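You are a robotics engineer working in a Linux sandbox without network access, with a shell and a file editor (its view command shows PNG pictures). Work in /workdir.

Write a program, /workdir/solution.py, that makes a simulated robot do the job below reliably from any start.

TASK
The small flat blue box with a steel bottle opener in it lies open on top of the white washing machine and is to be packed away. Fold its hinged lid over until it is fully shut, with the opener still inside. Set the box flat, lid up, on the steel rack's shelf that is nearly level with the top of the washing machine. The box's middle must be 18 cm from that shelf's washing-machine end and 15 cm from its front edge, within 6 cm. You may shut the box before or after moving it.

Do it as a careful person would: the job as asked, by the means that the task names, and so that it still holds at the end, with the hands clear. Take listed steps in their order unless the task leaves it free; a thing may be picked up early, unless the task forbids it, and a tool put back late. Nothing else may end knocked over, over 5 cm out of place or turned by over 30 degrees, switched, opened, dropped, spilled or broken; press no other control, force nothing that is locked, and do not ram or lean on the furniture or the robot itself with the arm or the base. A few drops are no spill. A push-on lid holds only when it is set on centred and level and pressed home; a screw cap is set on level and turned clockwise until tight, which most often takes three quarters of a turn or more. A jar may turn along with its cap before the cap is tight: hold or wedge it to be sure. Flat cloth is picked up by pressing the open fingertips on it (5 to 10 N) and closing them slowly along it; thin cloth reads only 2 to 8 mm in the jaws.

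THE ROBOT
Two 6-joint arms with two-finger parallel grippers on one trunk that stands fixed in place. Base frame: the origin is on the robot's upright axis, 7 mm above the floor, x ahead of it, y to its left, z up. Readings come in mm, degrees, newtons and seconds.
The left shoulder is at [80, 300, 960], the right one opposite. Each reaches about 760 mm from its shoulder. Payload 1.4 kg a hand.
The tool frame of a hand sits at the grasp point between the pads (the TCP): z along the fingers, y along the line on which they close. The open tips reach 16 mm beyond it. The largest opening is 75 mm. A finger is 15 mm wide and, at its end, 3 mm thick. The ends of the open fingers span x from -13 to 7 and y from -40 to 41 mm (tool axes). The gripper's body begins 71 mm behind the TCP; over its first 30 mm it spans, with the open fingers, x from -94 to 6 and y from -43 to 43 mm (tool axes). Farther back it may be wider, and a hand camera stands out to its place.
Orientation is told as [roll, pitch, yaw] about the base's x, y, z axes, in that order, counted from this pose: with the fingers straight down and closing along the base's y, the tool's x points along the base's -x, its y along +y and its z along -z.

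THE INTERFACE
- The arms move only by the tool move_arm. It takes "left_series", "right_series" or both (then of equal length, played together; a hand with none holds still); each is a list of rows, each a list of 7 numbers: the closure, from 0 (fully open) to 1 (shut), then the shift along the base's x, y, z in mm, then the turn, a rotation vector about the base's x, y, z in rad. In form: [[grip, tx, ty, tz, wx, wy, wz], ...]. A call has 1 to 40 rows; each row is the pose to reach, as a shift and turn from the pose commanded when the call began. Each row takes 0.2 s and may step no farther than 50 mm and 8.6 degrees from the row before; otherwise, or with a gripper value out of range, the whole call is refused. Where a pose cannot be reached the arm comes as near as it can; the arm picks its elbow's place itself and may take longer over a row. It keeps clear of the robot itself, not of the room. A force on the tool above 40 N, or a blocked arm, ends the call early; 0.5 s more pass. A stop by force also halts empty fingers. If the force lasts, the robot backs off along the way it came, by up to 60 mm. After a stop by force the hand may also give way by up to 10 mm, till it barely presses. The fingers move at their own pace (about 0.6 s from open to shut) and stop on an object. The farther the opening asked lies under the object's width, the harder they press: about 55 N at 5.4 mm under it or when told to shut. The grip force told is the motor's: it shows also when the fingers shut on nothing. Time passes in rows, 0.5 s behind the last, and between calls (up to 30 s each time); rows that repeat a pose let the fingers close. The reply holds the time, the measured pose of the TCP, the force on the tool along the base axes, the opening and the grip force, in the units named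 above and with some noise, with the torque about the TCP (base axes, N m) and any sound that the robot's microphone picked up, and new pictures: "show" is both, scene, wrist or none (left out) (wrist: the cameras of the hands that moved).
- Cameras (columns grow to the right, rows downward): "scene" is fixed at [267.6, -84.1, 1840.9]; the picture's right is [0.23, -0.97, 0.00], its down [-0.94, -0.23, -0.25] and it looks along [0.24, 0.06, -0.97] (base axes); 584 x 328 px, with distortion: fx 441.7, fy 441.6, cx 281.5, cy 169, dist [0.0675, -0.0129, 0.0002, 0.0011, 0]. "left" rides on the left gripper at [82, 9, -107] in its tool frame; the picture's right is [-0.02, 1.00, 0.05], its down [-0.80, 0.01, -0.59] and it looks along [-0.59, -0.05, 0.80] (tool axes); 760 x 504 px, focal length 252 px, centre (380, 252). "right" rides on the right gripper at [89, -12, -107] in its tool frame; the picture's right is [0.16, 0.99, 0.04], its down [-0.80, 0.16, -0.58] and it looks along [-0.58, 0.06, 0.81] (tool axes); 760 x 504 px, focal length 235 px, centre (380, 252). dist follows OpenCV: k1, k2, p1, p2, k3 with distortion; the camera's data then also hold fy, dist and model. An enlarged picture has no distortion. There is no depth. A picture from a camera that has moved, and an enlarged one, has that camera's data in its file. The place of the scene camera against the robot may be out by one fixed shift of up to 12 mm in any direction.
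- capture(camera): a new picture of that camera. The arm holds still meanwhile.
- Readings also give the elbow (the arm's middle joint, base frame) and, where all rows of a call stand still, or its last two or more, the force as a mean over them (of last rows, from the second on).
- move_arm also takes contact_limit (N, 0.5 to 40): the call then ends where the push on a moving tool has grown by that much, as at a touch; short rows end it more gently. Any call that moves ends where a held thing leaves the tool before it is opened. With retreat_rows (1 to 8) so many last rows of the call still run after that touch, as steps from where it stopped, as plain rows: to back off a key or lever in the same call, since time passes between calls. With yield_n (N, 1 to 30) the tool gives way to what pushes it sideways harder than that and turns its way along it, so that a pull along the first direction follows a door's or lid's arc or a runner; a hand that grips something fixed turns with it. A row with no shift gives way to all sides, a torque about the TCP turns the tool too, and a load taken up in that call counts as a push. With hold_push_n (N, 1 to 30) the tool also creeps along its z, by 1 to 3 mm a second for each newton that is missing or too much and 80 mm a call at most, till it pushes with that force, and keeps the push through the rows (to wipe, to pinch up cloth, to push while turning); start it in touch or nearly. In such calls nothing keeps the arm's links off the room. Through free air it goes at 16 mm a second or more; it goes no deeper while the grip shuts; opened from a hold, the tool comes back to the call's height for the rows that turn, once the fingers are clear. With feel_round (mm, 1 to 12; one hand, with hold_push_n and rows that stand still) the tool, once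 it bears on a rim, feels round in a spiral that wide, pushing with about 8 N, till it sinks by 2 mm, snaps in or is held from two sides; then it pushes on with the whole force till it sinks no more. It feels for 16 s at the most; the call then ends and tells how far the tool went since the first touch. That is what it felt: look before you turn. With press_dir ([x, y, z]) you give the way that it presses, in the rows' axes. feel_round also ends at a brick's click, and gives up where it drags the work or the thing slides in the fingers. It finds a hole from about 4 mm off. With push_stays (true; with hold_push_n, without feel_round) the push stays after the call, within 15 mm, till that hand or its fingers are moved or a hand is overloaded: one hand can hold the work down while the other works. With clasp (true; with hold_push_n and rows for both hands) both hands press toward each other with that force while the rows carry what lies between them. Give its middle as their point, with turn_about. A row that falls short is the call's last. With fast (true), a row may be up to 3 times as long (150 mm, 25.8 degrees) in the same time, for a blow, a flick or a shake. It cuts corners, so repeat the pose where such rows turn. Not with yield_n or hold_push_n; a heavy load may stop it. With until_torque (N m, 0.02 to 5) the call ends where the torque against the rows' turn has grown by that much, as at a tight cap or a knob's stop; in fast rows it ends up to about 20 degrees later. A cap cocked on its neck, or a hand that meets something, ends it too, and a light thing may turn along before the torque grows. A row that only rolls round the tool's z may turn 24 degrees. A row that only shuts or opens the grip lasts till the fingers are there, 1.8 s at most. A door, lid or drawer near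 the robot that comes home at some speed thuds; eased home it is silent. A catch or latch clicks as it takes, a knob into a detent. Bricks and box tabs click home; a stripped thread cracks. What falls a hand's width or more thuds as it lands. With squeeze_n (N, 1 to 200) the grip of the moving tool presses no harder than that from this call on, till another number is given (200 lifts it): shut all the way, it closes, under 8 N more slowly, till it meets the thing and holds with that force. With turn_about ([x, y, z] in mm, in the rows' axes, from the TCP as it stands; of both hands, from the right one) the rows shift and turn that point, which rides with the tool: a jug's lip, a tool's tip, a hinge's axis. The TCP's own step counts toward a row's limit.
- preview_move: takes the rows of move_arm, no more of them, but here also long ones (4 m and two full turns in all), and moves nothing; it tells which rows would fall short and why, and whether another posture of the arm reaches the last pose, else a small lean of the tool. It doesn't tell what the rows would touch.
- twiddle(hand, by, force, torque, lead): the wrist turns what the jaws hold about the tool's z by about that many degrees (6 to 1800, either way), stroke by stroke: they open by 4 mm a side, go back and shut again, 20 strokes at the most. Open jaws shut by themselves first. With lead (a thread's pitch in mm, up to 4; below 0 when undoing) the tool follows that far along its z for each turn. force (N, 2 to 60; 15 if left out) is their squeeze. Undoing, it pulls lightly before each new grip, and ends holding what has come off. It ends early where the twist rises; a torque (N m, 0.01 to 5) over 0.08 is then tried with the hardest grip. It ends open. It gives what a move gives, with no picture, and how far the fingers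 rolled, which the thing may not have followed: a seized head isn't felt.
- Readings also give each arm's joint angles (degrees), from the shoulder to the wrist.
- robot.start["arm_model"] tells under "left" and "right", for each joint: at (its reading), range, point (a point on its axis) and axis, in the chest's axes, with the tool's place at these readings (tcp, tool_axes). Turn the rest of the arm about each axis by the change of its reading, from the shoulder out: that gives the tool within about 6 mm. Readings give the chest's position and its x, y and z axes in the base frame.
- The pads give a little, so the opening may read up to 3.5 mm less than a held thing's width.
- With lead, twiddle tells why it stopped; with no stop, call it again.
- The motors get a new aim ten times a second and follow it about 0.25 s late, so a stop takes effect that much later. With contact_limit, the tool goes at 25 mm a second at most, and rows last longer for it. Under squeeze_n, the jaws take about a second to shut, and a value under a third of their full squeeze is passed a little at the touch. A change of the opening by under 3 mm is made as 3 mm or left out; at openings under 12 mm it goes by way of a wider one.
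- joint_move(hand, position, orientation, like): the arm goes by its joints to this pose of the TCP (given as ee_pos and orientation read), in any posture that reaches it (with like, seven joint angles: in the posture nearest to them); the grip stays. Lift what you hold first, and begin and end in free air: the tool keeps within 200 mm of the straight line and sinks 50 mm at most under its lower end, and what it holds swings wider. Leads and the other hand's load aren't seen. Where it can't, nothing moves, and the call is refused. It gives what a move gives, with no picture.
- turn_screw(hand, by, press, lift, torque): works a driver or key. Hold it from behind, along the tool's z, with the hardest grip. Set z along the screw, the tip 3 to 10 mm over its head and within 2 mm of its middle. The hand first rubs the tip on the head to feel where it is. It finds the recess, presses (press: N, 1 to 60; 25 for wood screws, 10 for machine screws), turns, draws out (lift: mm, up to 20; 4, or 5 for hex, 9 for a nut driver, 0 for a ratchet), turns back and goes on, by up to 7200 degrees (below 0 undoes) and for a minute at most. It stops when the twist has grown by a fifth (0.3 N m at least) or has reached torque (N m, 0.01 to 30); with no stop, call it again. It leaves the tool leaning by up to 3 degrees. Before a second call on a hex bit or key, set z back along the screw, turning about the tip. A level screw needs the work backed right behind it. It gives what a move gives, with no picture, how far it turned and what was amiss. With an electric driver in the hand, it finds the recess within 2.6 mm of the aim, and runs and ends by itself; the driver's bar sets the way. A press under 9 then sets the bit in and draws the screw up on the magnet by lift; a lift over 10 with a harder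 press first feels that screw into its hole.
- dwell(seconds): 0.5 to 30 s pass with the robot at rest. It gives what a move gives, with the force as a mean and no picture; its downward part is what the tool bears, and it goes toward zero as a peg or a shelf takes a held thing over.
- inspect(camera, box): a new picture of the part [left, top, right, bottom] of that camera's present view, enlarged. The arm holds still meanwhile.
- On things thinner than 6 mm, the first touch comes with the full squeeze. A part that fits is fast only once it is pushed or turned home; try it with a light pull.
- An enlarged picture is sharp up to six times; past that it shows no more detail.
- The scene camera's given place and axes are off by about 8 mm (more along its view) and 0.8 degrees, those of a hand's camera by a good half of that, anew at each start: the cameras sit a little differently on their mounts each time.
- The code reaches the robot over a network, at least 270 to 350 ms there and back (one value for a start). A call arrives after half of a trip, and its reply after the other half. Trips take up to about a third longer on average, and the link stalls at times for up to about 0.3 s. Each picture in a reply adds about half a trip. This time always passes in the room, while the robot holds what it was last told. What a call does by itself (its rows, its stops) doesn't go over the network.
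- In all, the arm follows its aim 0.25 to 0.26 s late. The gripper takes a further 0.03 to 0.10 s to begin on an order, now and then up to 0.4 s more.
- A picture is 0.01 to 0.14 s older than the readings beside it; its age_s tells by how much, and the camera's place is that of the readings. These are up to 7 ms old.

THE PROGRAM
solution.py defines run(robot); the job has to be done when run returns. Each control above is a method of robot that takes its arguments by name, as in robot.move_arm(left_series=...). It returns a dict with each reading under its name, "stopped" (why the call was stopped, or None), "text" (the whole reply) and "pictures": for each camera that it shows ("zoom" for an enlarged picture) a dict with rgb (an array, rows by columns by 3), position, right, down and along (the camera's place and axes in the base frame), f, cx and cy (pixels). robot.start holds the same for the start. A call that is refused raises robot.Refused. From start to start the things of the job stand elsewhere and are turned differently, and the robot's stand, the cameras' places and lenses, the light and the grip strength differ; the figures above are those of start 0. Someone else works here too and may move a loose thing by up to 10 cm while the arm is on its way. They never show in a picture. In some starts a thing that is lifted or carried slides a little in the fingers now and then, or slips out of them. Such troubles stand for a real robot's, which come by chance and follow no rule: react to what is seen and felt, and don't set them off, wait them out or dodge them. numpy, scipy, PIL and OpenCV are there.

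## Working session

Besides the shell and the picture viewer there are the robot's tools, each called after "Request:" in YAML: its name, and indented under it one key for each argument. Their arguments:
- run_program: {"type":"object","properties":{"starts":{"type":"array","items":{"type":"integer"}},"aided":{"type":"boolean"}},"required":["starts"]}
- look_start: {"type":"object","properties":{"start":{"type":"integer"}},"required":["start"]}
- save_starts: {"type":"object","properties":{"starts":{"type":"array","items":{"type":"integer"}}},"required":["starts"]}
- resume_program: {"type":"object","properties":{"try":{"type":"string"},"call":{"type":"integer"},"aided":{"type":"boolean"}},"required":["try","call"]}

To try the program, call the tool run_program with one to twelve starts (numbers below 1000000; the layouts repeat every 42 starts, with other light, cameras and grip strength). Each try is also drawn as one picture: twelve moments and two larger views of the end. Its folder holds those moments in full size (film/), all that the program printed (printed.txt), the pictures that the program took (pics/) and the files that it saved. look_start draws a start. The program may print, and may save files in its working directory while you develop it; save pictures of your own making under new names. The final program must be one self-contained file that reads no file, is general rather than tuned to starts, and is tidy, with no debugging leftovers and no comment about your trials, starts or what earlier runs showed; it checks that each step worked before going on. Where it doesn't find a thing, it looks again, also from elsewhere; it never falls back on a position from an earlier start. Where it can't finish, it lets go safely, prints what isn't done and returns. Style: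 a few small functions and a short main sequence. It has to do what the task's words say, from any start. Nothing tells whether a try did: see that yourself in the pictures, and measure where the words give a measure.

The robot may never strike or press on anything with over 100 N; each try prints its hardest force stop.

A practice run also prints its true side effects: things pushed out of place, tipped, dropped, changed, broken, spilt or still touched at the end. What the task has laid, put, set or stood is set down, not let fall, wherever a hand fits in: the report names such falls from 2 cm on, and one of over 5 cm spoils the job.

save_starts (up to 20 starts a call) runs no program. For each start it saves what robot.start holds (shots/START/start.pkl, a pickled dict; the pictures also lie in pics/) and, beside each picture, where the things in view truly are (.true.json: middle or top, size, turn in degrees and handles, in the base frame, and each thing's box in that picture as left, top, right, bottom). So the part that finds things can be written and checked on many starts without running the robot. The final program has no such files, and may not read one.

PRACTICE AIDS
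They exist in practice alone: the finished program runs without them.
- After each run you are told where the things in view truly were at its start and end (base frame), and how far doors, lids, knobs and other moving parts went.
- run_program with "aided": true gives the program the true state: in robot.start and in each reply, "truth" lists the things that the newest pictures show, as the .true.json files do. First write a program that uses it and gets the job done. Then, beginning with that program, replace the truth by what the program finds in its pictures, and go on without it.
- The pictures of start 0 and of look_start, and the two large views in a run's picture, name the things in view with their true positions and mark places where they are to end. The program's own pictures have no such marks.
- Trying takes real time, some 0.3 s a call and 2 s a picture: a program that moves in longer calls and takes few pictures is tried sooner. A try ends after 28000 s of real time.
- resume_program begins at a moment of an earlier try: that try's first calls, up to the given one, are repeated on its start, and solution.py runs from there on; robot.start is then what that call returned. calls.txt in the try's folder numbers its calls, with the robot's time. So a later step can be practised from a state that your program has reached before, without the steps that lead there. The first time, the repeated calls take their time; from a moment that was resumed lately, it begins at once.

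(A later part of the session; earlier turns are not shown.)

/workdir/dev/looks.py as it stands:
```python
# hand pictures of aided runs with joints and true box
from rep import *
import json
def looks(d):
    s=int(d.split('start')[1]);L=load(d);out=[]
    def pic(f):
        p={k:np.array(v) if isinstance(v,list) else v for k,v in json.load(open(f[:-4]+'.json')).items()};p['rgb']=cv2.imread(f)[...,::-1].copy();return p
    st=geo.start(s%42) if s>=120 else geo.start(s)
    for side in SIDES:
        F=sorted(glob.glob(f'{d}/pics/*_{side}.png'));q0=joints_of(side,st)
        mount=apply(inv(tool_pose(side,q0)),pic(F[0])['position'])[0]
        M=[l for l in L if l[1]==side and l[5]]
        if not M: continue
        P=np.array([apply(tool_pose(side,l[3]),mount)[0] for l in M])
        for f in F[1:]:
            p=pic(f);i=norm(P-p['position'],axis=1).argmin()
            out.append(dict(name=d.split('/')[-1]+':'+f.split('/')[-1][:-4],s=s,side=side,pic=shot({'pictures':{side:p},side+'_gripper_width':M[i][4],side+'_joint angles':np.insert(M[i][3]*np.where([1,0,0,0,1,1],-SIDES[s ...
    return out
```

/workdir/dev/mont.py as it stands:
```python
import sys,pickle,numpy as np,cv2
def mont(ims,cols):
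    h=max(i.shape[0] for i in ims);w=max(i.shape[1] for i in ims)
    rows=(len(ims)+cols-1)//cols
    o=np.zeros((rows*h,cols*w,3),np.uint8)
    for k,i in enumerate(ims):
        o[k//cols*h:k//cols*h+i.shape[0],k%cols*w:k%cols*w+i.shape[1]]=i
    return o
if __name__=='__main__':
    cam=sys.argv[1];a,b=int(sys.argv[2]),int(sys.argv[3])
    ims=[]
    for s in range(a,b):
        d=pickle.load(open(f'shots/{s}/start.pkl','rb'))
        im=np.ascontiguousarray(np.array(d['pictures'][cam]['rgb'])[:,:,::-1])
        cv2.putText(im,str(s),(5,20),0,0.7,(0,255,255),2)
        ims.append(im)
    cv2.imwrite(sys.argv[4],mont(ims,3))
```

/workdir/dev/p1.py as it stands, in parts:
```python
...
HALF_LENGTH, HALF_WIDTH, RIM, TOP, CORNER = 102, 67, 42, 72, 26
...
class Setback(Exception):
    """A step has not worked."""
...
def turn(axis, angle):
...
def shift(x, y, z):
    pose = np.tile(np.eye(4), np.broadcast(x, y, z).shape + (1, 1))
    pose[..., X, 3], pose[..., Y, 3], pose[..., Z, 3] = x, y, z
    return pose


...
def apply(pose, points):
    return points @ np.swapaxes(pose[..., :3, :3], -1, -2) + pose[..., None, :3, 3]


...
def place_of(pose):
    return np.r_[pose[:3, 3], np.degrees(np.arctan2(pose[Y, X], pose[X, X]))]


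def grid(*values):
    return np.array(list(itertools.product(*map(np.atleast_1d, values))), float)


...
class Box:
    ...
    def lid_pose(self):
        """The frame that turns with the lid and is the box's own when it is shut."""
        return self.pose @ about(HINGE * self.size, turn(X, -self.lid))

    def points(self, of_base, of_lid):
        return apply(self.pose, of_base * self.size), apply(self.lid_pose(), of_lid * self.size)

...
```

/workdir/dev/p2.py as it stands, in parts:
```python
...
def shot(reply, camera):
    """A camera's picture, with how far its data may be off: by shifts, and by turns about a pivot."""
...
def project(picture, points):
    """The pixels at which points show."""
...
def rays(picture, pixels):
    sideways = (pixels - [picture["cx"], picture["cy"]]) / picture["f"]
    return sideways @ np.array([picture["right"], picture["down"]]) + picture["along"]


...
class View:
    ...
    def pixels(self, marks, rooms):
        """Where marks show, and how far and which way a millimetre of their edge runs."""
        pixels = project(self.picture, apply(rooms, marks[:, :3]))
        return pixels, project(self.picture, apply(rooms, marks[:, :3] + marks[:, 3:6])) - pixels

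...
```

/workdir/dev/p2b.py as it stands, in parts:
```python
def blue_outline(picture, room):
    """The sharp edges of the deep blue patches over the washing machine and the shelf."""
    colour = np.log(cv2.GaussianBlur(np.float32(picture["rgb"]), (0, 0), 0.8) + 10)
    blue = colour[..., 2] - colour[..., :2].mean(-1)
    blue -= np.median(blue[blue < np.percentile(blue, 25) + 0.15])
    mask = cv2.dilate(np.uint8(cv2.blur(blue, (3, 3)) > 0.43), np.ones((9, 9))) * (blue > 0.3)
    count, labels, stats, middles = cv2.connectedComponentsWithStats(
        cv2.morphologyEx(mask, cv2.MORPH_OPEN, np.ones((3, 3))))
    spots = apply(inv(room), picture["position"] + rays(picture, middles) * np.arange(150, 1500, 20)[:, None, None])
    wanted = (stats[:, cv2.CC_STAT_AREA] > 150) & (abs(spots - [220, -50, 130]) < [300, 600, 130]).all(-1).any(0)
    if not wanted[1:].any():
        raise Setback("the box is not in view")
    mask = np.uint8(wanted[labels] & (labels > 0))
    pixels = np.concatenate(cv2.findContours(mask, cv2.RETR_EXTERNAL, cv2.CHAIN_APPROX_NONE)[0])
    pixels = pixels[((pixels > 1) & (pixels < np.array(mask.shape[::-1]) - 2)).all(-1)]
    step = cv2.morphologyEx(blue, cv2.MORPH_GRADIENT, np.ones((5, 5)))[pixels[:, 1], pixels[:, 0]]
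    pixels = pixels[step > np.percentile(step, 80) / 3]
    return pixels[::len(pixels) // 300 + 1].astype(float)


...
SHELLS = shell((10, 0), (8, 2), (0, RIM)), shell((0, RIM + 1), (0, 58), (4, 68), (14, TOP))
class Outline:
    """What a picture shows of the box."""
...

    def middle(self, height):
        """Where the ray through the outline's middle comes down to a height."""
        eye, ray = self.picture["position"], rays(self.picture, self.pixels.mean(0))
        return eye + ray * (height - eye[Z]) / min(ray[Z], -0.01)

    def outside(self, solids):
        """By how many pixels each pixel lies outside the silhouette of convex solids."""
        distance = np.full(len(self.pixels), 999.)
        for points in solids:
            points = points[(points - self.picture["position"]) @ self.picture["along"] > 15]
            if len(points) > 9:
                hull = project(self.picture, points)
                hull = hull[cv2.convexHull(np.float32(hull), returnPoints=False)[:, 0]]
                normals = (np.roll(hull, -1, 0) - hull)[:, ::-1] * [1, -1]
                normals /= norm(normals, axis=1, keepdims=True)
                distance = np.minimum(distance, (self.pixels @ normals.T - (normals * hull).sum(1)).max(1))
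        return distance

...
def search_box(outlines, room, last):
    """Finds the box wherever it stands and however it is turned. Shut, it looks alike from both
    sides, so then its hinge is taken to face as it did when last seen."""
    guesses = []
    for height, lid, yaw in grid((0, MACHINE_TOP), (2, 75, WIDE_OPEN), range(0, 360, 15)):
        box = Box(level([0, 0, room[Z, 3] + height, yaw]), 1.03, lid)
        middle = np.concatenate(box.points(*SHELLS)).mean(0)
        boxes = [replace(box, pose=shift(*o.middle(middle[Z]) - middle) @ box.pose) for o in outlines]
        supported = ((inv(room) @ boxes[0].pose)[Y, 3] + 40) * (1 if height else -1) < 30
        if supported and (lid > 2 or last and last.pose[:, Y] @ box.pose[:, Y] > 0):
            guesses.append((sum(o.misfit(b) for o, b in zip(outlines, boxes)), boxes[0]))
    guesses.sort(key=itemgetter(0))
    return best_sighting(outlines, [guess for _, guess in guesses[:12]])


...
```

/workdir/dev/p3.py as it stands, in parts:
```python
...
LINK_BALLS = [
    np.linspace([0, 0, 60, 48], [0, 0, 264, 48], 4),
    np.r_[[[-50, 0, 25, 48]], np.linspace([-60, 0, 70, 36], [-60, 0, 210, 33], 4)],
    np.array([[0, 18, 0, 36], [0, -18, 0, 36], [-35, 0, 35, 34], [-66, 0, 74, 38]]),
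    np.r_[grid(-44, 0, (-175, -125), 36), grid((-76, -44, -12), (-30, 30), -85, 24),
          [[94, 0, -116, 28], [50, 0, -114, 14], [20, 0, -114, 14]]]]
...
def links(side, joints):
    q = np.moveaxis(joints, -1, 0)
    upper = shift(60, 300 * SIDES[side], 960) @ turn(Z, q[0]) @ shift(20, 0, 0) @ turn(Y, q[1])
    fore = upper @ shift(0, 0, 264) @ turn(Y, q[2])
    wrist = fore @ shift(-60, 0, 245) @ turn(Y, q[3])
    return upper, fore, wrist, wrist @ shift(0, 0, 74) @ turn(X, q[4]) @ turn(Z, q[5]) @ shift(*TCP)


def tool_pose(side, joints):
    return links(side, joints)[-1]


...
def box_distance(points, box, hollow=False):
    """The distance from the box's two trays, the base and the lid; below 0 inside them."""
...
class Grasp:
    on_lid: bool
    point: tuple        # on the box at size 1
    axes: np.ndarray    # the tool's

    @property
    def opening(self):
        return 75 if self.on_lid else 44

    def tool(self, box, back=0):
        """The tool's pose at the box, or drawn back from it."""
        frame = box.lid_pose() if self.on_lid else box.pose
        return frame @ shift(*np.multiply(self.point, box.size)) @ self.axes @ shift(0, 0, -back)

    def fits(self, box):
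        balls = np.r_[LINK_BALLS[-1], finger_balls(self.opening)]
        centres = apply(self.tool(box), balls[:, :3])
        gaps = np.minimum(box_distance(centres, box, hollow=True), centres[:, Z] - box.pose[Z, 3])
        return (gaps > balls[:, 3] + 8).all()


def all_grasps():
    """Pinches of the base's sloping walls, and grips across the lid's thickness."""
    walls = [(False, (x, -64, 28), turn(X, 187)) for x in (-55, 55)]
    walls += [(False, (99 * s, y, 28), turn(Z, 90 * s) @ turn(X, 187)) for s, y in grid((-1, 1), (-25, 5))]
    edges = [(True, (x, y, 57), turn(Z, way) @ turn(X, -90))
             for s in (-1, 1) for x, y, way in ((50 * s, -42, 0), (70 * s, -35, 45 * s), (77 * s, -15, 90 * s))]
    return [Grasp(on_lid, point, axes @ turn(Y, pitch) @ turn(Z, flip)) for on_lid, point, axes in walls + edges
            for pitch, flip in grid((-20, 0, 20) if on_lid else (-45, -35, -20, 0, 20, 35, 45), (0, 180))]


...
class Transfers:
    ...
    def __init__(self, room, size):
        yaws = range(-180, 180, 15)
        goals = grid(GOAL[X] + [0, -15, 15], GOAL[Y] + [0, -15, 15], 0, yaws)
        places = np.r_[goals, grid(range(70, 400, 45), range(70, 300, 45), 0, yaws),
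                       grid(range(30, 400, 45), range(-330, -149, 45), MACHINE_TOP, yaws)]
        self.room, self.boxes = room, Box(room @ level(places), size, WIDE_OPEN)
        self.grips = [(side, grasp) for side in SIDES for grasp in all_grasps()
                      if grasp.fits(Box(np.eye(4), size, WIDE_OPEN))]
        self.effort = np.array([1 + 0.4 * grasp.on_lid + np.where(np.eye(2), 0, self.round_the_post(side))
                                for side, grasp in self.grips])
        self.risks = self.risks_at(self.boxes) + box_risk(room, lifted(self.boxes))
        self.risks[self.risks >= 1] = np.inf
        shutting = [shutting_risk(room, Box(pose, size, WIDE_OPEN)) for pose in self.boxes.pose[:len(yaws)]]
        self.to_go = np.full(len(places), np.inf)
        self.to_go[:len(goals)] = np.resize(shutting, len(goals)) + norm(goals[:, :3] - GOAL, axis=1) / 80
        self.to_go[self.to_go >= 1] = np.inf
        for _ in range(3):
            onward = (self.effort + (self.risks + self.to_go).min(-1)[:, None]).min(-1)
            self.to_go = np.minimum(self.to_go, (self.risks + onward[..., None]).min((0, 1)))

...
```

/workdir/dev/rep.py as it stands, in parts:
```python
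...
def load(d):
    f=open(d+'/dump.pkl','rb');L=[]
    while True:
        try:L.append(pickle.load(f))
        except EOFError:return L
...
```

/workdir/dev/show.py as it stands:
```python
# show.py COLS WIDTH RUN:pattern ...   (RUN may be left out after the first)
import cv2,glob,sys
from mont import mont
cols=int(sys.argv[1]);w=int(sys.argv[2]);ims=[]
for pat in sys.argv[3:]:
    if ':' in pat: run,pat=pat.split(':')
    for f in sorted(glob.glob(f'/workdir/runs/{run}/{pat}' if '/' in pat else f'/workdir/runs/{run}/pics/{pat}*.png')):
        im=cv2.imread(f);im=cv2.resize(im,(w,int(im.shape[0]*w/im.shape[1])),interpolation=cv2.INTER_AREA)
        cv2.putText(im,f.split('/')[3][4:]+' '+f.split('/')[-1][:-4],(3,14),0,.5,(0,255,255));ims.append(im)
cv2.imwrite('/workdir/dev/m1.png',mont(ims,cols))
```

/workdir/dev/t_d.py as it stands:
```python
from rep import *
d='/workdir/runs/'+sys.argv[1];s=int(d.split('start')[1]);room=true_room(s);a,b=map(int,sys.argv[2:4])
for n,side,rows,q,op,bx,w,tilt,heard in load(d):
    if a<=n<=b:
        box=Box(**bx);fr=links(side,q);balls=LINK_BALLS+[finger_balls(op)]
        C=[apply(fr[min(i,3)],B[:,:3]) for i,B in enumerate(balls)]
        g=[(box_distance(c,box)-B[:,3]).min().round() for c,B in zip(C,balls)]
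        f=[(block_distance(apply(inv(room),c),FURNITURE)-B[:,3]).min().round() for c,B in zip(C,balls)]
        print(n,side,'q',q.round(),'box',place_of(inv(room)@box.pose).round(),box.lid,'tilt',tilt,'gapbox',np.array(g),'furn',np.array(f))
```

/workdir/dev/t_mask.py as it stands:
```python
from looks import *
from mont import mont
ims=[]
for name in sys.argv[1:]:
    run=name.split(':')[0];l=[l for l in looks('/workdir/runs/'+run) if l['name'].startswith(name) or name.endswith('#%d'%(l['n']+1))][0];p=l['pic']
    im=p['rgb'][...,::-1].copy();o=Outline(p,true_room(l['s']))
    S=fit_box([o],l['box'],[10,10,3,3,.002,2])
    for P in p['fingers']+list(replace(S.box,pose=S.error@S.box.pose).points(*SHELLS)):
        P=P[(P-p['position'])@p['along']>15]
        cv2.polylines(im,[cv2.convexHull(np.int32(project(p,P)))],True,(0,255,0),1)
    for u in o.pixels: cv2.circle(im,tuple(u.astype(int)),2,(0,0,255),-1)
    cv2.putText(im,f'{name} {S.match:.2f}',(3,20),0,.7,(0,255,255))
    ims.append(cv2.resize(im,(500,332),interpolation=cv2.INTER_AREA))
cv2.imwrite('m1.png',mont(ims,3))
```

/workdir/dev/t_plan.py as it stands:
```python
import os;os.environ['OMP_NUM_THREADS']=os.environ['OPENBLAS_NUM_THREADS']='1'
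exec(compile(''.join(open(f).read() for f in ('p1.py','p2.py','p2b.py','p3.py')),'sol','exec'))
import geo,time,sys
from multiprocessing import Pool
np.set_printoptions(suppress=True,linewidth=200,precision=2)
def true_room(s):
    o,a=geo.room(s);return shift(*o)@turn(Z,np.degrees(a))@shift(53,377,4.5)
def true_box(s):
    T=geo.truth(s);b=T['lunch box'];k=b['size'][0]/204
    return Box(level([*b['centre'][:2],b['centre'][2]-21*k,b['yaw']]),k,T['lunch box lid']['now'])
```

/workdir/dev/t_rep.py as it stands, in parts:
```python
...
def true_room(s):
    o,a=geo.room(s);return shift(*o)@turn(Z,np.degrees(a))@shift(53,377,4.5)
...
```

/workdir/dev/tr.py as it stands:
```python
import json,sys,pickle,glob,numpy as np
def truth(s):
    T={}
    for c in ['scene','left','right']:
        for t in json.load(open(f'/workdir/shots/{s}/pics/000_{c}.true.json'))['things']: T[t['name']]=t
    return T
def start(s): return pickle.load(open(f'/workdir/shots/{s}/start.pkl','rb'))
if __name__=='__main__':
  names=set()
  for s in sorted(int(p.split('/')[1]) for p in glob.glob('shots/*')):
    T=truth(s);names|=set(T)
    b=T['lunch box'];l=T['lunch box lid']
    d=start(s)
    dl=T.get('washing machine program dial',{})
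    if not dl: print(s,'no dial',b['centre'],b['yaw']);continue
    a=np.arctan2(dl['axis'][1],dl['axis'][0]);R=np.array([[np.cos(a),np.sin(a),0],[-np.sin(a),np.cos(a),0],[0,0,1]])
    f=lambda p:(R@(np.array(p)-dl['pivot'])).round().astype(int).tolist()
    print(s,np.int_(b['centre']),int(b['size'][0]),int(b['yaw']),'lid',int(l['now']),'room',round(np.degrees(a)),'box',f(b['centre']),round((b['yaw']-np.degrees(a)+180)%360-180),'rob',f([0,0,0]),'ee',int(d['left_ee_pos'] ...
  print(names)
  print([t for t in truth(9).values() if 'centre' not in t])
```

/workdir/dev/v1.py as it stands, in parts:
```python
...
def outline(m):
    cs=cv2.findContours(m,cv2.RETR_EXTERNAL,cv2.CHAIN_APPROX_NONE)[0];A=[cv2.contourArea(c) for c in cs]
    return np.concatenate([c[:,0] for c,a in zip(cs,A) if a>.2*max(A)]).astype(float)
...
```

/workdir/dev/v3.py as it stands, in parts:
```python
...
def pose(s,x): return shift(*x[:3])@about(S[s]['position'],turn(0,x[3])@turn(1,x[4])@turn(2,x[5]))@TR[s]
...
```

```bash
cd /workdir/dev
cat > t_e.py <<'E'
from rep import *
d='/workdir/runs/017_start12';room=true_room(12)
for n,side,rows,q,op,bx,w,tilt,heard in load(d):
    if n in (45,47,49):
        fr=links(side,q);P=apply(room,grid((0,30),(-30,0),range(0,600,5)))
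        Pf=apply(inv(fr[1]),P);D=norm(Pf[:,None]-LINK_BALLS[1][:,:3],axis=-1)-LINK_BALLS[1][:,3]
        print(n,D.min(0).round(),[Pf[i].round() for i in D.argmin(0)]);print(apply(inv(room)@fr[1],LINK_BALLS[1][:,:3]).round())
E
python t_e.py; ls ../runs/017_start12/film; cat ../runs/017_start12/calls.txt | sed -n '44,52p' | cut -c1-100; python -c "
import geo,json
print(geo.start(12)['arm_model']['left'])"
```

```text
45 [ 32.  30.  40.  66. 100.] [array([-75., -66.,  63.]), array([-62., -66.,  71.]), array([-41., -66.,  85.]), array([-20., -66.,  98.]), array([  1., -66., 112.])]
[[ 28.  80. 445.]
 [ 64.  56. 429.]
 [ 97.  34. 403.]
 [130.  13. 378.]
 [162.  -9. 353.]]
47 [ 23.  24.  40.  68. 101.] [array([-73., -60.,  54.]), array([-56., -60.,  66.]), array([-36., -60.,  80.]), array([-15., -60.,  94.]), array([  0., -85., 125.])]
[[ 34.  70. 438.]
 [ 69.  46. 421.]
 [101.  24. 394.]
 [132.   2. 368.]
 [164. -20. 342.]]
49 [ 21.  24.  39.  69. 101.] [array([-68., -59.,  56.]), array([-56., -59.,  65.]), array([-35., -59.,  79.]), array([-15., -59.,  93.]), array([  0., -84., 124.])]
[[ 34.  69. 437.]
 [ 69.  45. 420.]
 [101.  23. 394.]
 [133.   0. 368.]
 [164. -22. 341.]]
00_0s.png
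01_31s.png
02_61s.png
03_81s.png
04_106s.png
05_127s.png
06_142s.png
07_172s.png
08_201s.png
09_249s.png
10_294s.png
11_334s.png
44 182.0 s move_arm
45 183.1 s move_arm
46 183.4 s capture
47 185.8 s move_arm
48 186.8 s move_arm
49 187.9 s move_arm
50 189.5 s move_arm
51 195.4 s move_arm
52 201.1 s move_arm
{'at': [-16.77, 25.8, 0.0, 94.14, 59.61, 89.65, -16.42], 'range': [[-148.0, 173.0], [-88.0, 118.0], [0.0, 0.0], [2.0, 175.0], [-88.0, 88.0], [2.0, 178.0], [-118.0, 118.0]], 'point': [[60.0, 300.0, -40.9], [79.2, 305.7, 0.0], [79.2, 305.7, 0.0], [189.2, 338.9, 237.7], [421.1, 408.8, 167.4], [459.5, 420.4, 93.8], [422.0, 408.9, 58.1]], 'axis': [[0.0, 0.0, -1.0], [-0.2885, 0.9575, 0.0], [0.0, 0.0, 0.0], [-0.2885, 0.9575, 0.0], [-0.2885, 0.9575, 0.0], [0.9574, 0.2885, 0.008], [-0.0094, 0.0036, 1.0]], 'slides': [False, False, False, False, False, False, False], 'tcp': [379.2, 408.1, -73.3], 'tool_axes': [[-0.9999, -0.0061, -0.0094], [-0.0061, 1.0, -0.0037], [0.0094, -0.0036, -1.0]]}
```

```bash
cd /workdir/dev && python show.py 2 640 017_start12:film/07* film/09* film/10* film/06*; python -c "
import cv2;print(cv2.imread('/workdir/runs/017_start12/film/07_172s.png').shape)"
```

```text
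(400, 640, 3)
```

View /workdir/dev/m1.png

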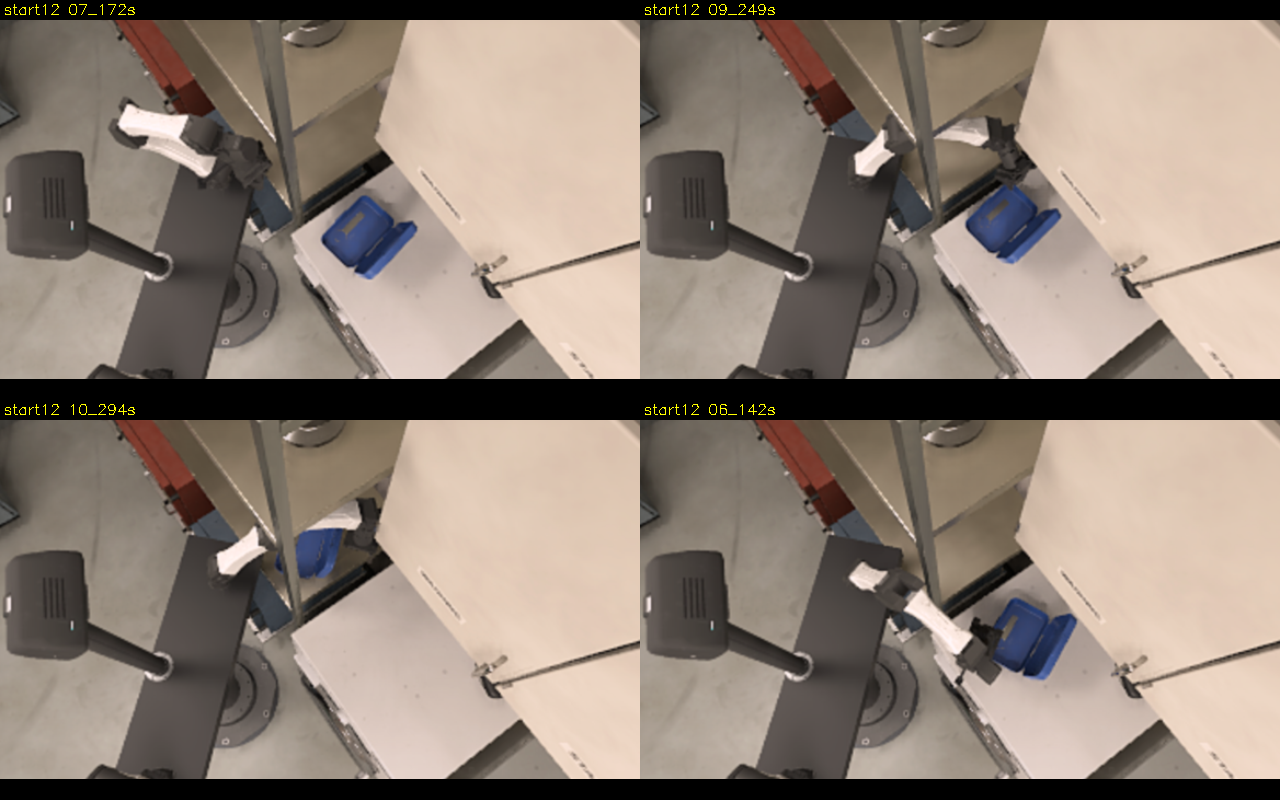

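```bash
cd /workdir/dev && python - <<'E'
s=open('p2b.py').read()
old=s[s.index("    def middle(self, height):"):s.index("    def outside(self, solids):")]
new='''    def centred(self, box):
        """The box, slid level till it shows in the middle of the outline."""
        eye, height = self.picture["position"], box.pose[Z, 3] + RIM

        def spot(pixels):
            ray = rays(self.picture, (pixels.min(0) + pixels.max(0)) / 2)
            return eye + ray * (height - eye[Z]) / min(ray[Z], -0.01)

        box = replace(box, pose=shift(*(spot(self.pixels) - box.pose[:3, 3])[:2], 0) @ box.pose)
        off = spot(self.pixels) - spot(project(self.picture, np.concatenate(box.points(*SHELLS))))
        return replace(box, pose=shift(*off) @ box.pose)

'''
s=s.replace(old,new)
s=s.replace('''        middle = np.concatenate(box.points(*SHELLS)).mean(0)
        boxes = [replace(box, pose=shift(*o.middle(middle[Z]) - middle) @ box.pose) for o in outlines]
''','''        boxes = [outline.centred(box) for outline in outlines]
''')
open('p2b.py','w').write(s)
E
cat > t_search.py <<'E'
from looks import *
def zooms(d):
    s=int(d.split('start')[1]);out=[]
    for f in sorted(glob.glob(f'{d}/pics/*zoom*.png'))[:1]:
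        p={k:np.array(v) if isinstance(v,list) else v for k,v in json.load(open(f[:-4]+'.json')).items()};p['rgb']=cv2.imread(f)[...,::-1].copy()
        out.append(dict(name=d.split('/')[-1]+':zoom',s=s,pic=shot({'pictures':{'zoom':p}},'zoom'),box=true_box(s)))
    return out
def one(l):
    room=true_room(l['s']);b=l['box']
    try:o=Outline(l['pic'],room)
    except Setback: return l['name'],None
    t=time.time();S,lead=search_box([o],room,b if b.lid<50 else None)
    d=place_of(inv(b.pose)@S.box.pose)
    return l['name'],np.r_[d,100*(S.box.size-b.size),S.box.lid-b.lid,S.match,S.stray,lead,time.time()-t]
if __name__=='__main__':
    D=[d for a in ('015','016','017') for d in sorted(glob.glob(f'/workdir/runs/{a}_*'))]
    sets={}
    if 'h' in sys.argv[1]:
        Ls=[l for d in D[6:] for l in looks(d)]
        sets['hand']=[l for l in Ls if box_distance(tool_pose(l['side'],l['q'])[None,:3,3],l['box'])[0]>110]
    if 'z' in sys.argv[1]: sets['zoom']=[l for d in D for l in zooms(d)]
    if 's' in sys.argv[1]: sets['scene']=[dict(name=s,s=s,pic=shot(geo.start(s),'scene'),box=true_box(s)) for s in range(84)]
    for k,Ls in sets.items():
        R=Pool(2).map(one,Ls);print(k,len(R),'none',[r[0] for r in R if r[1] is None]);R=[r for r in R if r[1] is not None]
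        A=np.array([r[1] for r in R]);bad=(norm(A[:,:2],axis=1)>40)|(abs(A[:,3])>10)|(abs(A[:,5])>10)
        print(np.percentile(A[~bad],[0,5,50,95,100],axis=0))
        for r,b in zip(R,bad):
            if b: print(*r)
E
time python t_search.py hzs
```

```text
hand 49 none ['016_start3:016_left', '016_start3:131_right', '016_start3:134_right', '016_start3:148_right', '016_start3:150_right', '016_start6:112_right', '016_start6:131_right', '016_start6:148_right']
[[-14.49 -18.32  -0.62  -4.55  -6.09  -2.6    0.74   0.     0.06   1.02]
 [-13.48  -7.68  -0.16  -2.85  -2.74  -2.37   0.75   0.     0.07   1.02]
 [ -0.67   3.15   1.7    1.72   1.46   0.04   0.89   0.     0.4    1.19]
 [ 23.83  20.12   3.94   2.78   7.29   1.85   0.96   0.     0.65   1.31]
 [ 32.35  27.79   4.39   3.29   7.34   2.57   0.97   0.     0.69   1.33]]
016_start6:117_left [ 0.4  12.68  2.3   0.58  6.57 75.    0.77  0.    0.01  1.14]
016_start6:136_left [ 1.11 12.91  2.34  0.69  6.63 75.    0.78  0.    0.1   1.27]
016_start6:153_left [ 0.68 12.08  2.33  0.75  6.65 75.    0.78  0.    0.13  1.25]
017_start10:024_right [ -4.64 109.52   3.2  -73.85   8.39  34.27   0.28   0.01   0.     1.24]
017_start10:050_right [39.82 95.03  1.64 18.95  7.34  2.84  0.49  0.    0.24  1.28]
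017_start10:059_right [-6.09 -6.13  2.75 67.51 11.86 35.08  0.37  0.    0.08  1.08]
017_start10:072_right [ -0.49 111.28   2.97 -74.19   7.94  34.15   0.28   0.01   0.01   1.2 ]
017_start8:071_left [-34.35 198.5    2.81 -88.06  -5.56  75.35   0.62   0.     0.05   1.22]
zoom 20 none []
[[-28.66 -15.86   0.23  -1.28  -1.4   -0.83   0.75   0.     0.2    0.96]
 [-16.63 -15.86   0.55  -1.26  -1.11  -0.16   0.77   0.     0.29   1.  ]
 [ -3.14  -0.16   1.36  -0.24  -0.     0.66   0.87   0.     0.39   1.09]
 [ 11.72  31.65   2.22   1.13   1.65   1.72   0.94   0.     0.67   1.22]
 [ 11.72  31.65   2.22   1.13   1.75   1.79   0.99   0.     0.67   1.27]]
017_start13:zoom [-17.29 -16.39   1.57  -0.06   1.99  30.44   0.86   0.     0.38   1.06]
scene 84 none []
[[-34.33 -26.6    0.11  -2.5   -3.38  -1.32   0.36   0.     0.02   0.97]
 [-18.19 -17.5    0.16  -1.63  -1.68  -0.47   0.47   0.     0.13   1.01]
 [ -1.84  -1.35   0.99  -0.21  -0.22   0.5    0.93   0.     0.41   1.14]
 [ 13.22  15.36   1.86   1.11   1.05   1.64   1.     0.     0.69   1.24]
 [ 28.64  30.04   2.34   1.87   1.69   3.01   1.     0.     0.76   1.34]]
9 [-37.94  43.76   1.19 -94.07   7.57  29.07   0.41   0.     0.04   1.27]
63 [ -3.33  12.73   1.03 178.86   6.47   2.55   0.5    0.     0.13   1.22]
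real	1m36.391s
user	2m50.440s
sys	0m1.136s
```

```bash
cd /workdir/dev && python t_mask.py 017_start10:024_right 017_start10:050_right 017_start10:059_right 017_start8:071_left 016_start6:117_left 016_start6:112_right
```

```text
Traceback (most recent call last):
  File "/workdir/dev/t_mask.py", line 6, in <module>
    im=p['rgb'][...,::-1].copy();o=Outline(p,true_room(l['s']))
                                   ~~~~~~~^^^^^^^^^^^^^^^^^^^^^
  File "sol", line 307, in __init__
  File "sol", line 282, in blue_outline
t_plan.Setback: the box is not in view
```

View /workdir/dev/m1.png

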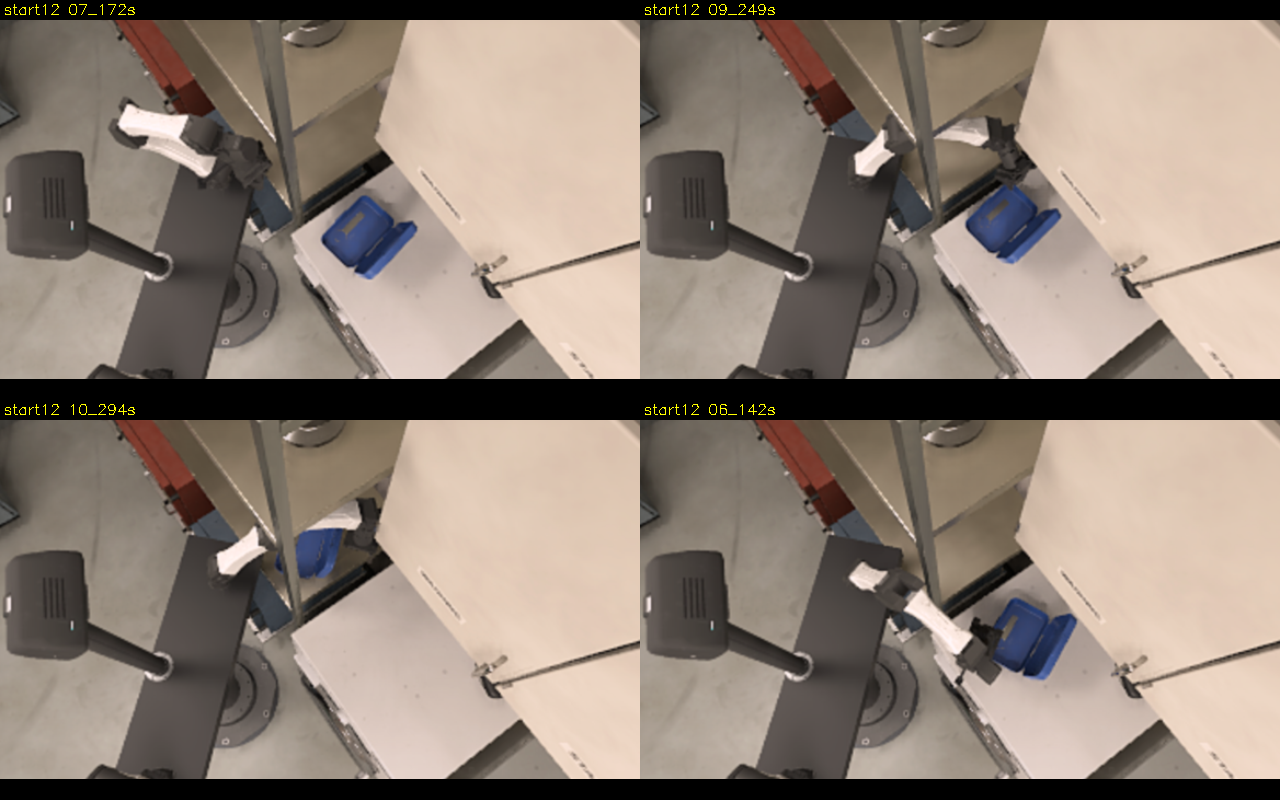

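```bash
cd /workdir/dev && python t_mask.py 017_start10:024_right 017_start10:050_right 017_start10:059_right 017_start8:071_left 016_start6:117_left 017_start10:072_right
```

```text
(no output)
```

View /workdir/dev/m1.png

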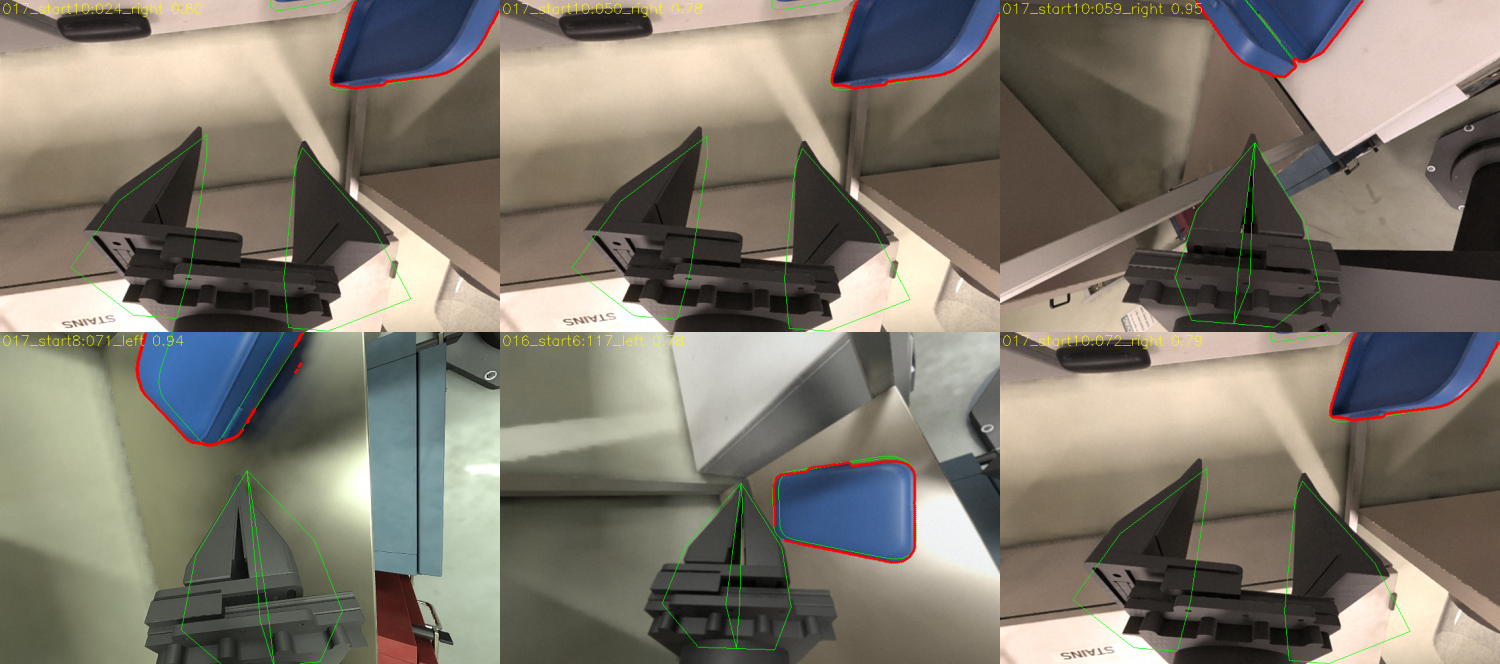

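```bash
cd /workdir/dev && python - <<'E'
s=open('p2b.py').read()
old=s[s.index("    wanted = (stats"):s.index("    pixels = np.concatenate(cv2.find")]
new='''    areas = stats[:, cv2.CC_STAT_AREA] * (abs(spots - [220, -50, 130]) < [300, 600, 130]).all(-1).any(0)
    areas[0] = 0
    if areas.max() < 150:
        raise Setback("the box is not in view")
    mask = np.uint8(areas[labels] > areas.max() / 8)
'''
s=s.replace(old,new).replace("    count, labels, stats","    _, labels, stats")
open('p2b.py','w').write(s)
E
time python t_track.py 016 017
```

```text
[]
116
near [ 0.21  0.52  2.23  5.91 14.97] [ 0.27  1.95  6.29 15.56 24.95] [0.43 0.54 0.8  0.97 1.  ] [0.   0.   0.   0.   0.02] [0.05 0.06 0.08 0.58 0.65]
moved [  0.13   0.62   2.34  10.6  171.6 ] [  1.04   4.95  17.53  38.04 202.47] [0.41 0.53 0.79 0.97 1.  ] [0.   0.   0.   0.   0.01] [0.05 0.06 0.46 0.58 0.61]
016_start0:045_right 0.96 [ 1.75 14.97  1.96  0.9 ] [ 4.92  9.59 26.51 10.73] [0.96 0.78 0.97 0.96]
016_start3:035_left 0.7 [  0.8    1.65   3.04 108.16] [ 4.31  3.87 39.14 85.87] [0.7  0.7  0.67 0.41]
016_start3:061_left 0.88 [  1.77   2.41 171.6   92.49] [  2.35   3.68 202.47 101.32] [0.87 0.89 0.59 0.58]
016_start4:092_left 0.82 [ 1.65  6.4  12.81  1.8 ] [ 9.72  4.58  8.92 25.18] [0.76 0.8  0.71 0.73]
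016_start4:028_right 0.61 [ 3.34  3.78  3.22 14.82] [ 3.2   6.39  2.36 31.51] [0.62 0.62 0.61 0.64]
016_start4:046_right 0.64 [ 0.91  1.05  5.73 13.47] [ 3.51  1.02  5.07 38.03] [0.64 0.64 0.66 0.62]
017_start11:087_left 0.53 [10.57 12.9  13.78 58.49] [ 4.9  15.54 27.83 51.48] [0.53 0.53 0.53 0.5 ]
017_start12:126_left 0.6 [ 2.59  2.69 18.37  4.42] [ 8.33 13.01 25.16 26.95] [0.6  0.57 0.66 0.54]
017_start13:040_right 0.61 [ 3.06  2.83  9.96 17.99] [ 5.91  7.43  9.43 18.59] [0.59 0.61 0.62 0.65]
017_start8:083_left 0.53 [ 3.46  6.38 14.56 10.29] [13.15 11.25 34.35 31.06] [0.51 0.51 0.52 0.54]
real	1m15.519s
user	2m23.010s
sys	0m0.542s
```

```bash
cd /workdir/dev
cat > t_tab.py <<'E'
from looks import *
from mont import mont
Ls=[l for a in ('016','017') for d in sorted(glob.glob(f'/workdir/runs/{a}_*')) for l in looks(d)]
C=[]
for l in Ls:
    b=l['box'];P=apply(b.lid_pose(),np.array([[0,-69,46.]])*b.size);p=l['pic'];u=project(p,P)[0];d=norm(P[0]-p['position'])
    eye=apply(inv(b.lid_pose()),p['position'][None])[0]
    if 90<u[0]<670 and 70<u[1]<300 and eye[1]<-80: C.append((b.lid>50,d,l,u,eye))
ims=[]
for op in (True,False):
  for _,d,l,u,eye in sorted([c for c in C if c[0]==op],key=lambda c:c[1])[:8:2]:
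    r=int(80*240/d);im=cv2.getRectSubPix(l['pic']['rgb'],(2*r,2*r),tuple(u))[...,::-1]
    ims.append(cv2.resize(cv2.convertScaleAbs(im,alpha=1.5),(340,340),interpolation=cv2.INTER_CUBIC));print(l['name'],eye.round(),l['box'].lid)
cv2.imwrite('m1.png',mont(ims,4))
E
python t_tab.py
```

```text
017_start12:109_left [ -17. -118.    3.] 105.0
016_start4:014_right [ -24. -122.  -61.] 75.0
016_start4:081_left [-146. -114.   29.] 105.0
016_start0:055_left [-134. -155.  101.] 105.0
016_start4:092_left [-127. -108.  212.] 2.6
016_start4:100_left [-128. -106.  216.] -0.0
017_start13:067_left [  75. -156.  242.] -0.0
017_start2:070_left [ 217. -123.  109.] 2.6
```

View /workdir/dev/m1.png

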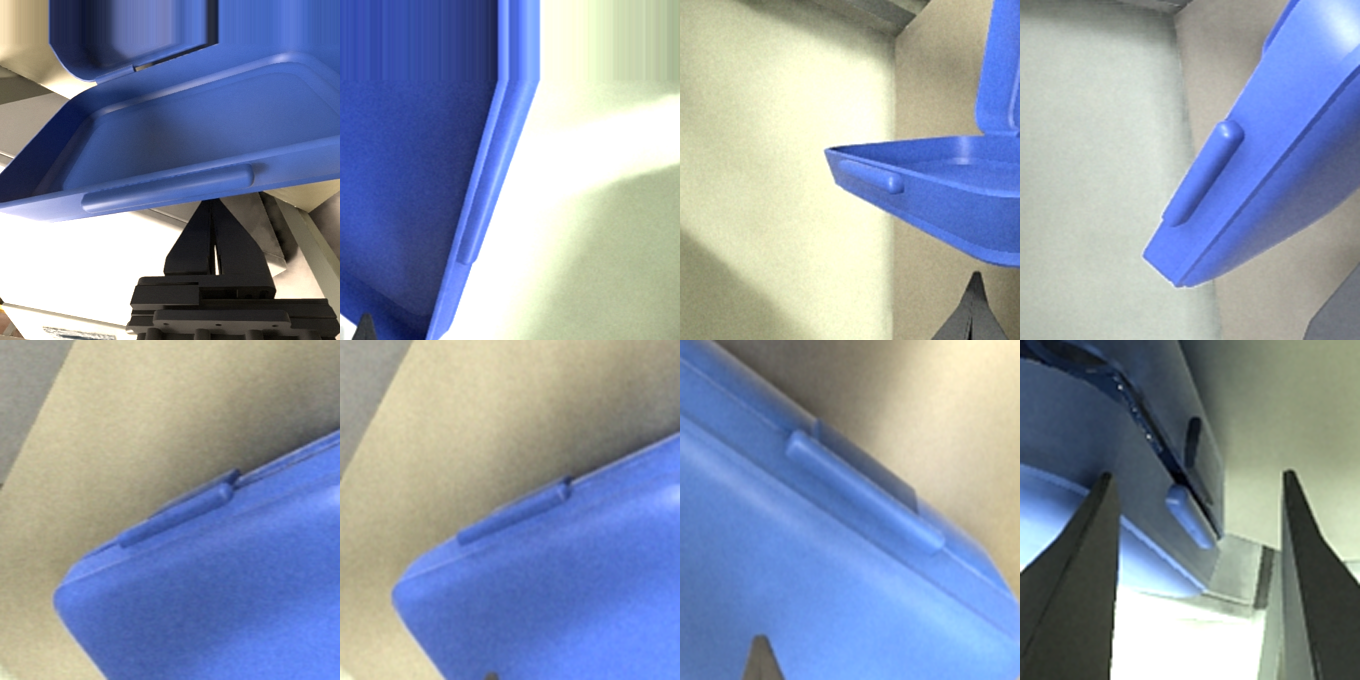

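```bash
cd /workdir/dev && python - <<'E'
s=open('p3.py').read()
s=s.replace("np.r_[[[-50, 0, 25, 48]], np.linspace([-60, 0, 70, 36], [-60, 0, 210, 33], 4)],","np.r_[[[-50, 0, 25, 55]], np.linspace([-60, 0, 70, 50], [-60, 0, 210, 38], 4)],")
s=s.replace("np.linspace([0, 0, 60, 48], [0, 0, 264, 48], 4),","np.linspace([0, 0, 60, 48], [0, 0, 264, 55], 4),")
old=s[s.index("    edges = [(True"):s.index("    return [Grasp(on_lid")]
new='''    edges = [(True, (x, y, 57), turn(Z, way) @ turn(X, -90)) for x, y, way in (
        (-77, -15, -90), (-70, -35, -45), (-45, -42, 0), (0, -42, 0), (45, -42, 0), (70, -35, 45), (77, -15, 90))]
'''
s=s.replace(old,new)
s=s.replace("grid((-20, 0, 20) if on_lid else (-45, -35, -20, 0, 20, 35, 45), (0, 180))","grid((-45, -35, -20, 0, 20, 35, 45), (0, 180))")
s=s.replace("1 + 0.4 * grasp.on_lid + np.where","grasp.effort + np.where")
s=s.replace('''    def tool(self, box, back=0):''','''    @property
    def effort(self):
        """The cost of a carry; held by the lid and off its middle, the box tends to turn in the jaws."""
        return 1 + self.on_lid * abs(self.point[X]) / 150

    def tool(self, box, back=0):''')
open('p3.py','w').write(s)
E
python - <<'E'
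import os;os.chdir('/workdir/dev')
from t_plan import *
G=all_grasps();b=Box(np.eye(4),1.,105)
for i in range(0,len(G),14): print(G[i].on_lid,np.array(G[i].point),[int(g.fits(b)) for g in G[i:i+14]])
E
time python t_plan2.py
```

```text
False [-55 -64  28] [0, 0, 0, 0, 1, 1, 1, 1, 0, 1, 0, 1, 0, 1]
False [ 55 -64  28] [1, 0, 1, 0, 1, 0, 1, 1, 1, 1, 0, 0, 0, 0]
False [-99. -25.  28.] [1, 0, 1, 0, 1, 0, 1, 0, 0, 0, 0, 0, 0, 0]
False [-99.   5.  28.] [1, 0, 1, 0, 1, 1, 0, 0, 0, 0, 0, 0, 0, 0]
False [ 99. -25.  28.] [0, 0, 0, 0, 0, 0, 0, 1, 0, 1, 0, 1, 0, 1]
False [99.  5. 28.] [0, 0, 0, 0, 0, 0, 0, 0, 1, 1, 0, 1, 0, 1]
True [-77 -15  57] [1, 1, 1, 1, 1, 1, 1, 0, 0, 0, 0, 0, 0, 0]
True [-70 -35  57] [1, 1, 1, 1, 1, 1, 1, 1, 1, 1, 1, 1, 1, 1]
True [-45 -42  57] [0, 0, 0, 0, 1, 1, 1, 1, 1, 1, 1, 1, 1, 1]
True [  0 -42  57] [1, 0, 1, 0, 1, 1, 1, 1, 1, 1, 0, 1, 0, 1]
True [ 45 -42  57] [1, 1, 1, 1, 1, 1, 1, 1, 1, 1, 0, 0, 0, 0]
True [ 70 -35  57] [1, 1, 1, 1, 1, 1, 1, 1, 1, 1, 1, 1, 1, 1]
True [ 77 -15  57] [0, 0, 0, 0, 0, 0, 0, 1, 1, 1, 1, 1, 1, 1]
0 | #0 2.6 r lid a0.1 b0.1 x-152 [150,155,0,45] shut 0.2 (9s)
1 | #0 3.2 l wall a0.2 b0.1 x112 [165,-150,70,-30] | #0 1.7 l lid a0.5 b0.1 x150 [150,155,0,0] shut 0.1 (5s)
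2 | #0 3.2 r wall a0.1 b0.1 x116 [120,-195,70,-60] | #0 1.9 l lid a0.1 b0.1 x120 [150,155,0,-30] shut 0.1 (5s)
3 | #1 4.1 r lid a0.1 b0.1 x30 [30,-195,70,150] | #0 2.6 l lid a0.1 b0.1 x-172 [150,155,0,135] shut 0.2 (10s)
4 | #0 3.7 r wall a0.1 b0.1 x-228 [70,115,0,-30] | #0 1.4 l wall a0.1 b0.1 x70 [150,155,0,-30] shut 0.2 (4s)
5 | #0 3.1 r wall a0.6 b0.1 x-195 [135,140,0,-30] shut 0.2 (7s)
6 | #0 3.7 l wall a0.2 b0.1 x53 [75,-195,70,-90] | #0 2.0 l lid a0.1 b0.1 x75 [150,155,0,-15] shut 0.1 (5s)
7 | #0 2.6 r lid a0.1 b0.1 x-178 [150,155,0,45] shut 0.2 (4s)
8 | #0 2.9 l lid a0.2 b0.3 x-154 [150,155,0,90] shut 0.1 (5s)
9 | #1 3.2 r wall a0.1 b0.1 x47 [165,-150,70,-45] | #0 1.8 l lid a0.1 b0.1 x150 [150,155,0,-15] shut 0.1 (9s)
10 | #0 3.4 r wall a0.2 b0.1 x140 [165,-195,70,-60] | #0 1.8 l lid a0.1 b0.1 x150 [150,155,0,-15] shut 0.1 (5s)
11 | #0 3.2 r wall a0.1 b0.1 x89 [120,-195,70,-60] | #0 1.9 l lid a0.1 b0.1 x120 [150,155,0,-15] shut 0.1 (4s)
12 NO CARRY (4s)
13 | #0 2.6 r lid a0.1 b0.1 x86 [150,155,0,-120] shut 0.9 (4s)
14 | #0 3.4 r lid a0.1 b0.1 x160 [160,115,0,-135] | #0 1.6 l wall a0.1 b0.1 x150 [150,155,0,-30] shut 0.3 (5s)
15 | #0 3.1 r wall a0.0 b0.1 x117 [120,-195,70,-60] | #0 1.8 l lid a0.1 b0.1 x120 [150,155,0,-15] shut 0.1 (5s)
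16 | #0 3.3 l wall a0.5 b0.1 x86 [120,-150,70,-45] | #0 1.5 l lid a0.3 b0.1 x120 [150,155,0,-15] shut 0.1 (5s)
17 | #0 3.0 r lid a0.3 b0.1 x-226 [150,155,0,150] shut 0.2 (5s)
18 | #0 2.2 l lid a0.1 b0.1 x-160 [150,155,0,90] shut 0.1 (5s)
19 | #0 2.6 l lid a0.1 b0.1 x-190 [150,155,0,135] shut 0.2 (4s)
20 | #0 2.5 r wall a0.2 b0.1 x-195 [135,155,0,-30] shut 0.1 (8s)
21 | #0 3.3 r wall a0.1 b0.1 x172 [210,-150,70,-45] | #0 1.9 l lid a0.1 b0.1 x150 [150,155,0,-15] shut 0.1 (5s)
22 | #4 3.4 l wall a0.2 b0.1 x109 [210,-150,70,-30] | #0 1.9 l lid a0.2 b0.1 x150 [150,155,0,0] shut 0.1 (22s)
23 | #0 3.2 r lid a0.2 b0.1 x-169 [135,140,0,60] shut 0.1 (4s)
24 | #1 2.5 r wall a0.4 b0.2 x-180 [150,155,0,-15] shut 0.1 (10s)
25 | #4 3.2 r lid a0.1 b0.1 x49 [205,70,0,-165] | #0 1.4 l wall a0.0 b0.1 x150 [150,155,0,135] shut 0.1 (23s)
26 | #0 2.5 l lid a0.1 b0.1 x-198 [150,155,0,135] shut 0.2 (4s)
27 | #0 2.5 l lid a0.1 b0.1 x-159 [150,155,0,135] shut 0.1 (4s)
28 | #0 2.5 l lid a0.1 b0.1 x-178 [150,155,0,-15] shut 0.1 (5s)
29 | #0 2.2 l wall a0.1 b0.1 x-228 [150,155,0,-30] shut 0.1 (6s)
30 | #0 2.5 r lid a0.2 b0.1 x-159 [135,140,0,60] shut 0.1 (5s)
31 | #0 3.0 r wall a0.4 b0.2 x-172 [135,140,0,-30] shut 0.1 (5s)
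32 | #0 2.5 r lid a0.2 b0.1 x141 [150,155,0,-135] shut 0.6 (5s)
33 | #0 2.4 r lid a0.2 b0.1 x-149 [150,140,0,60] shut 0.1 (8s)
34 | #0 1.7 l lid a0.1 b0.1 x150 [150,155,0,-30] shut 0.1 (5s)
35 | #0 2.6 l lid a0.1 b0.1 x-169 [150,155,0,135] shut 0.2 (4s)
36 | #0 2.3 r lid a0.7 b0.1 x137 [150,140,0,-150] shut 0.3 (5s)
37 | #0 2.6 r lid a0.2 b0.1 x-124 [150,155,0,60] shut 0.1 (6s)
38 | #0 3.5 l wall a0.4 b0.1 x72 [120,-150,70,-45] | #0 1.8 l lid a0.3 b0.1 x120 [150,155,0,0] shut 0.1 (5s)
39 | #0 2.8 l lid a0.2 b0.1 x-141 [150,155,0,120] shut 0.1 (8s)
40 | #0 3.3 r lid a0.0 b0.1 x30 [30,-195,70,90] | #0 2.1 l lid a0.1 b0.1 x-149 [150,155,0,90] shut 0.1 (6s)
41 | #0 5.3 l lid a0.1 b0.1 x18 [30,-330,70,30] | #0 4.0 l lid a0.5 b0.1 x30 [165,-195,70,60] | #0 2.3 l lid a0.2 b0.2 x150 [150,155,0,105] shut 0.3 (6s)
real	2m18.011s
user	4m15.601s
sys	0m9.880s
```

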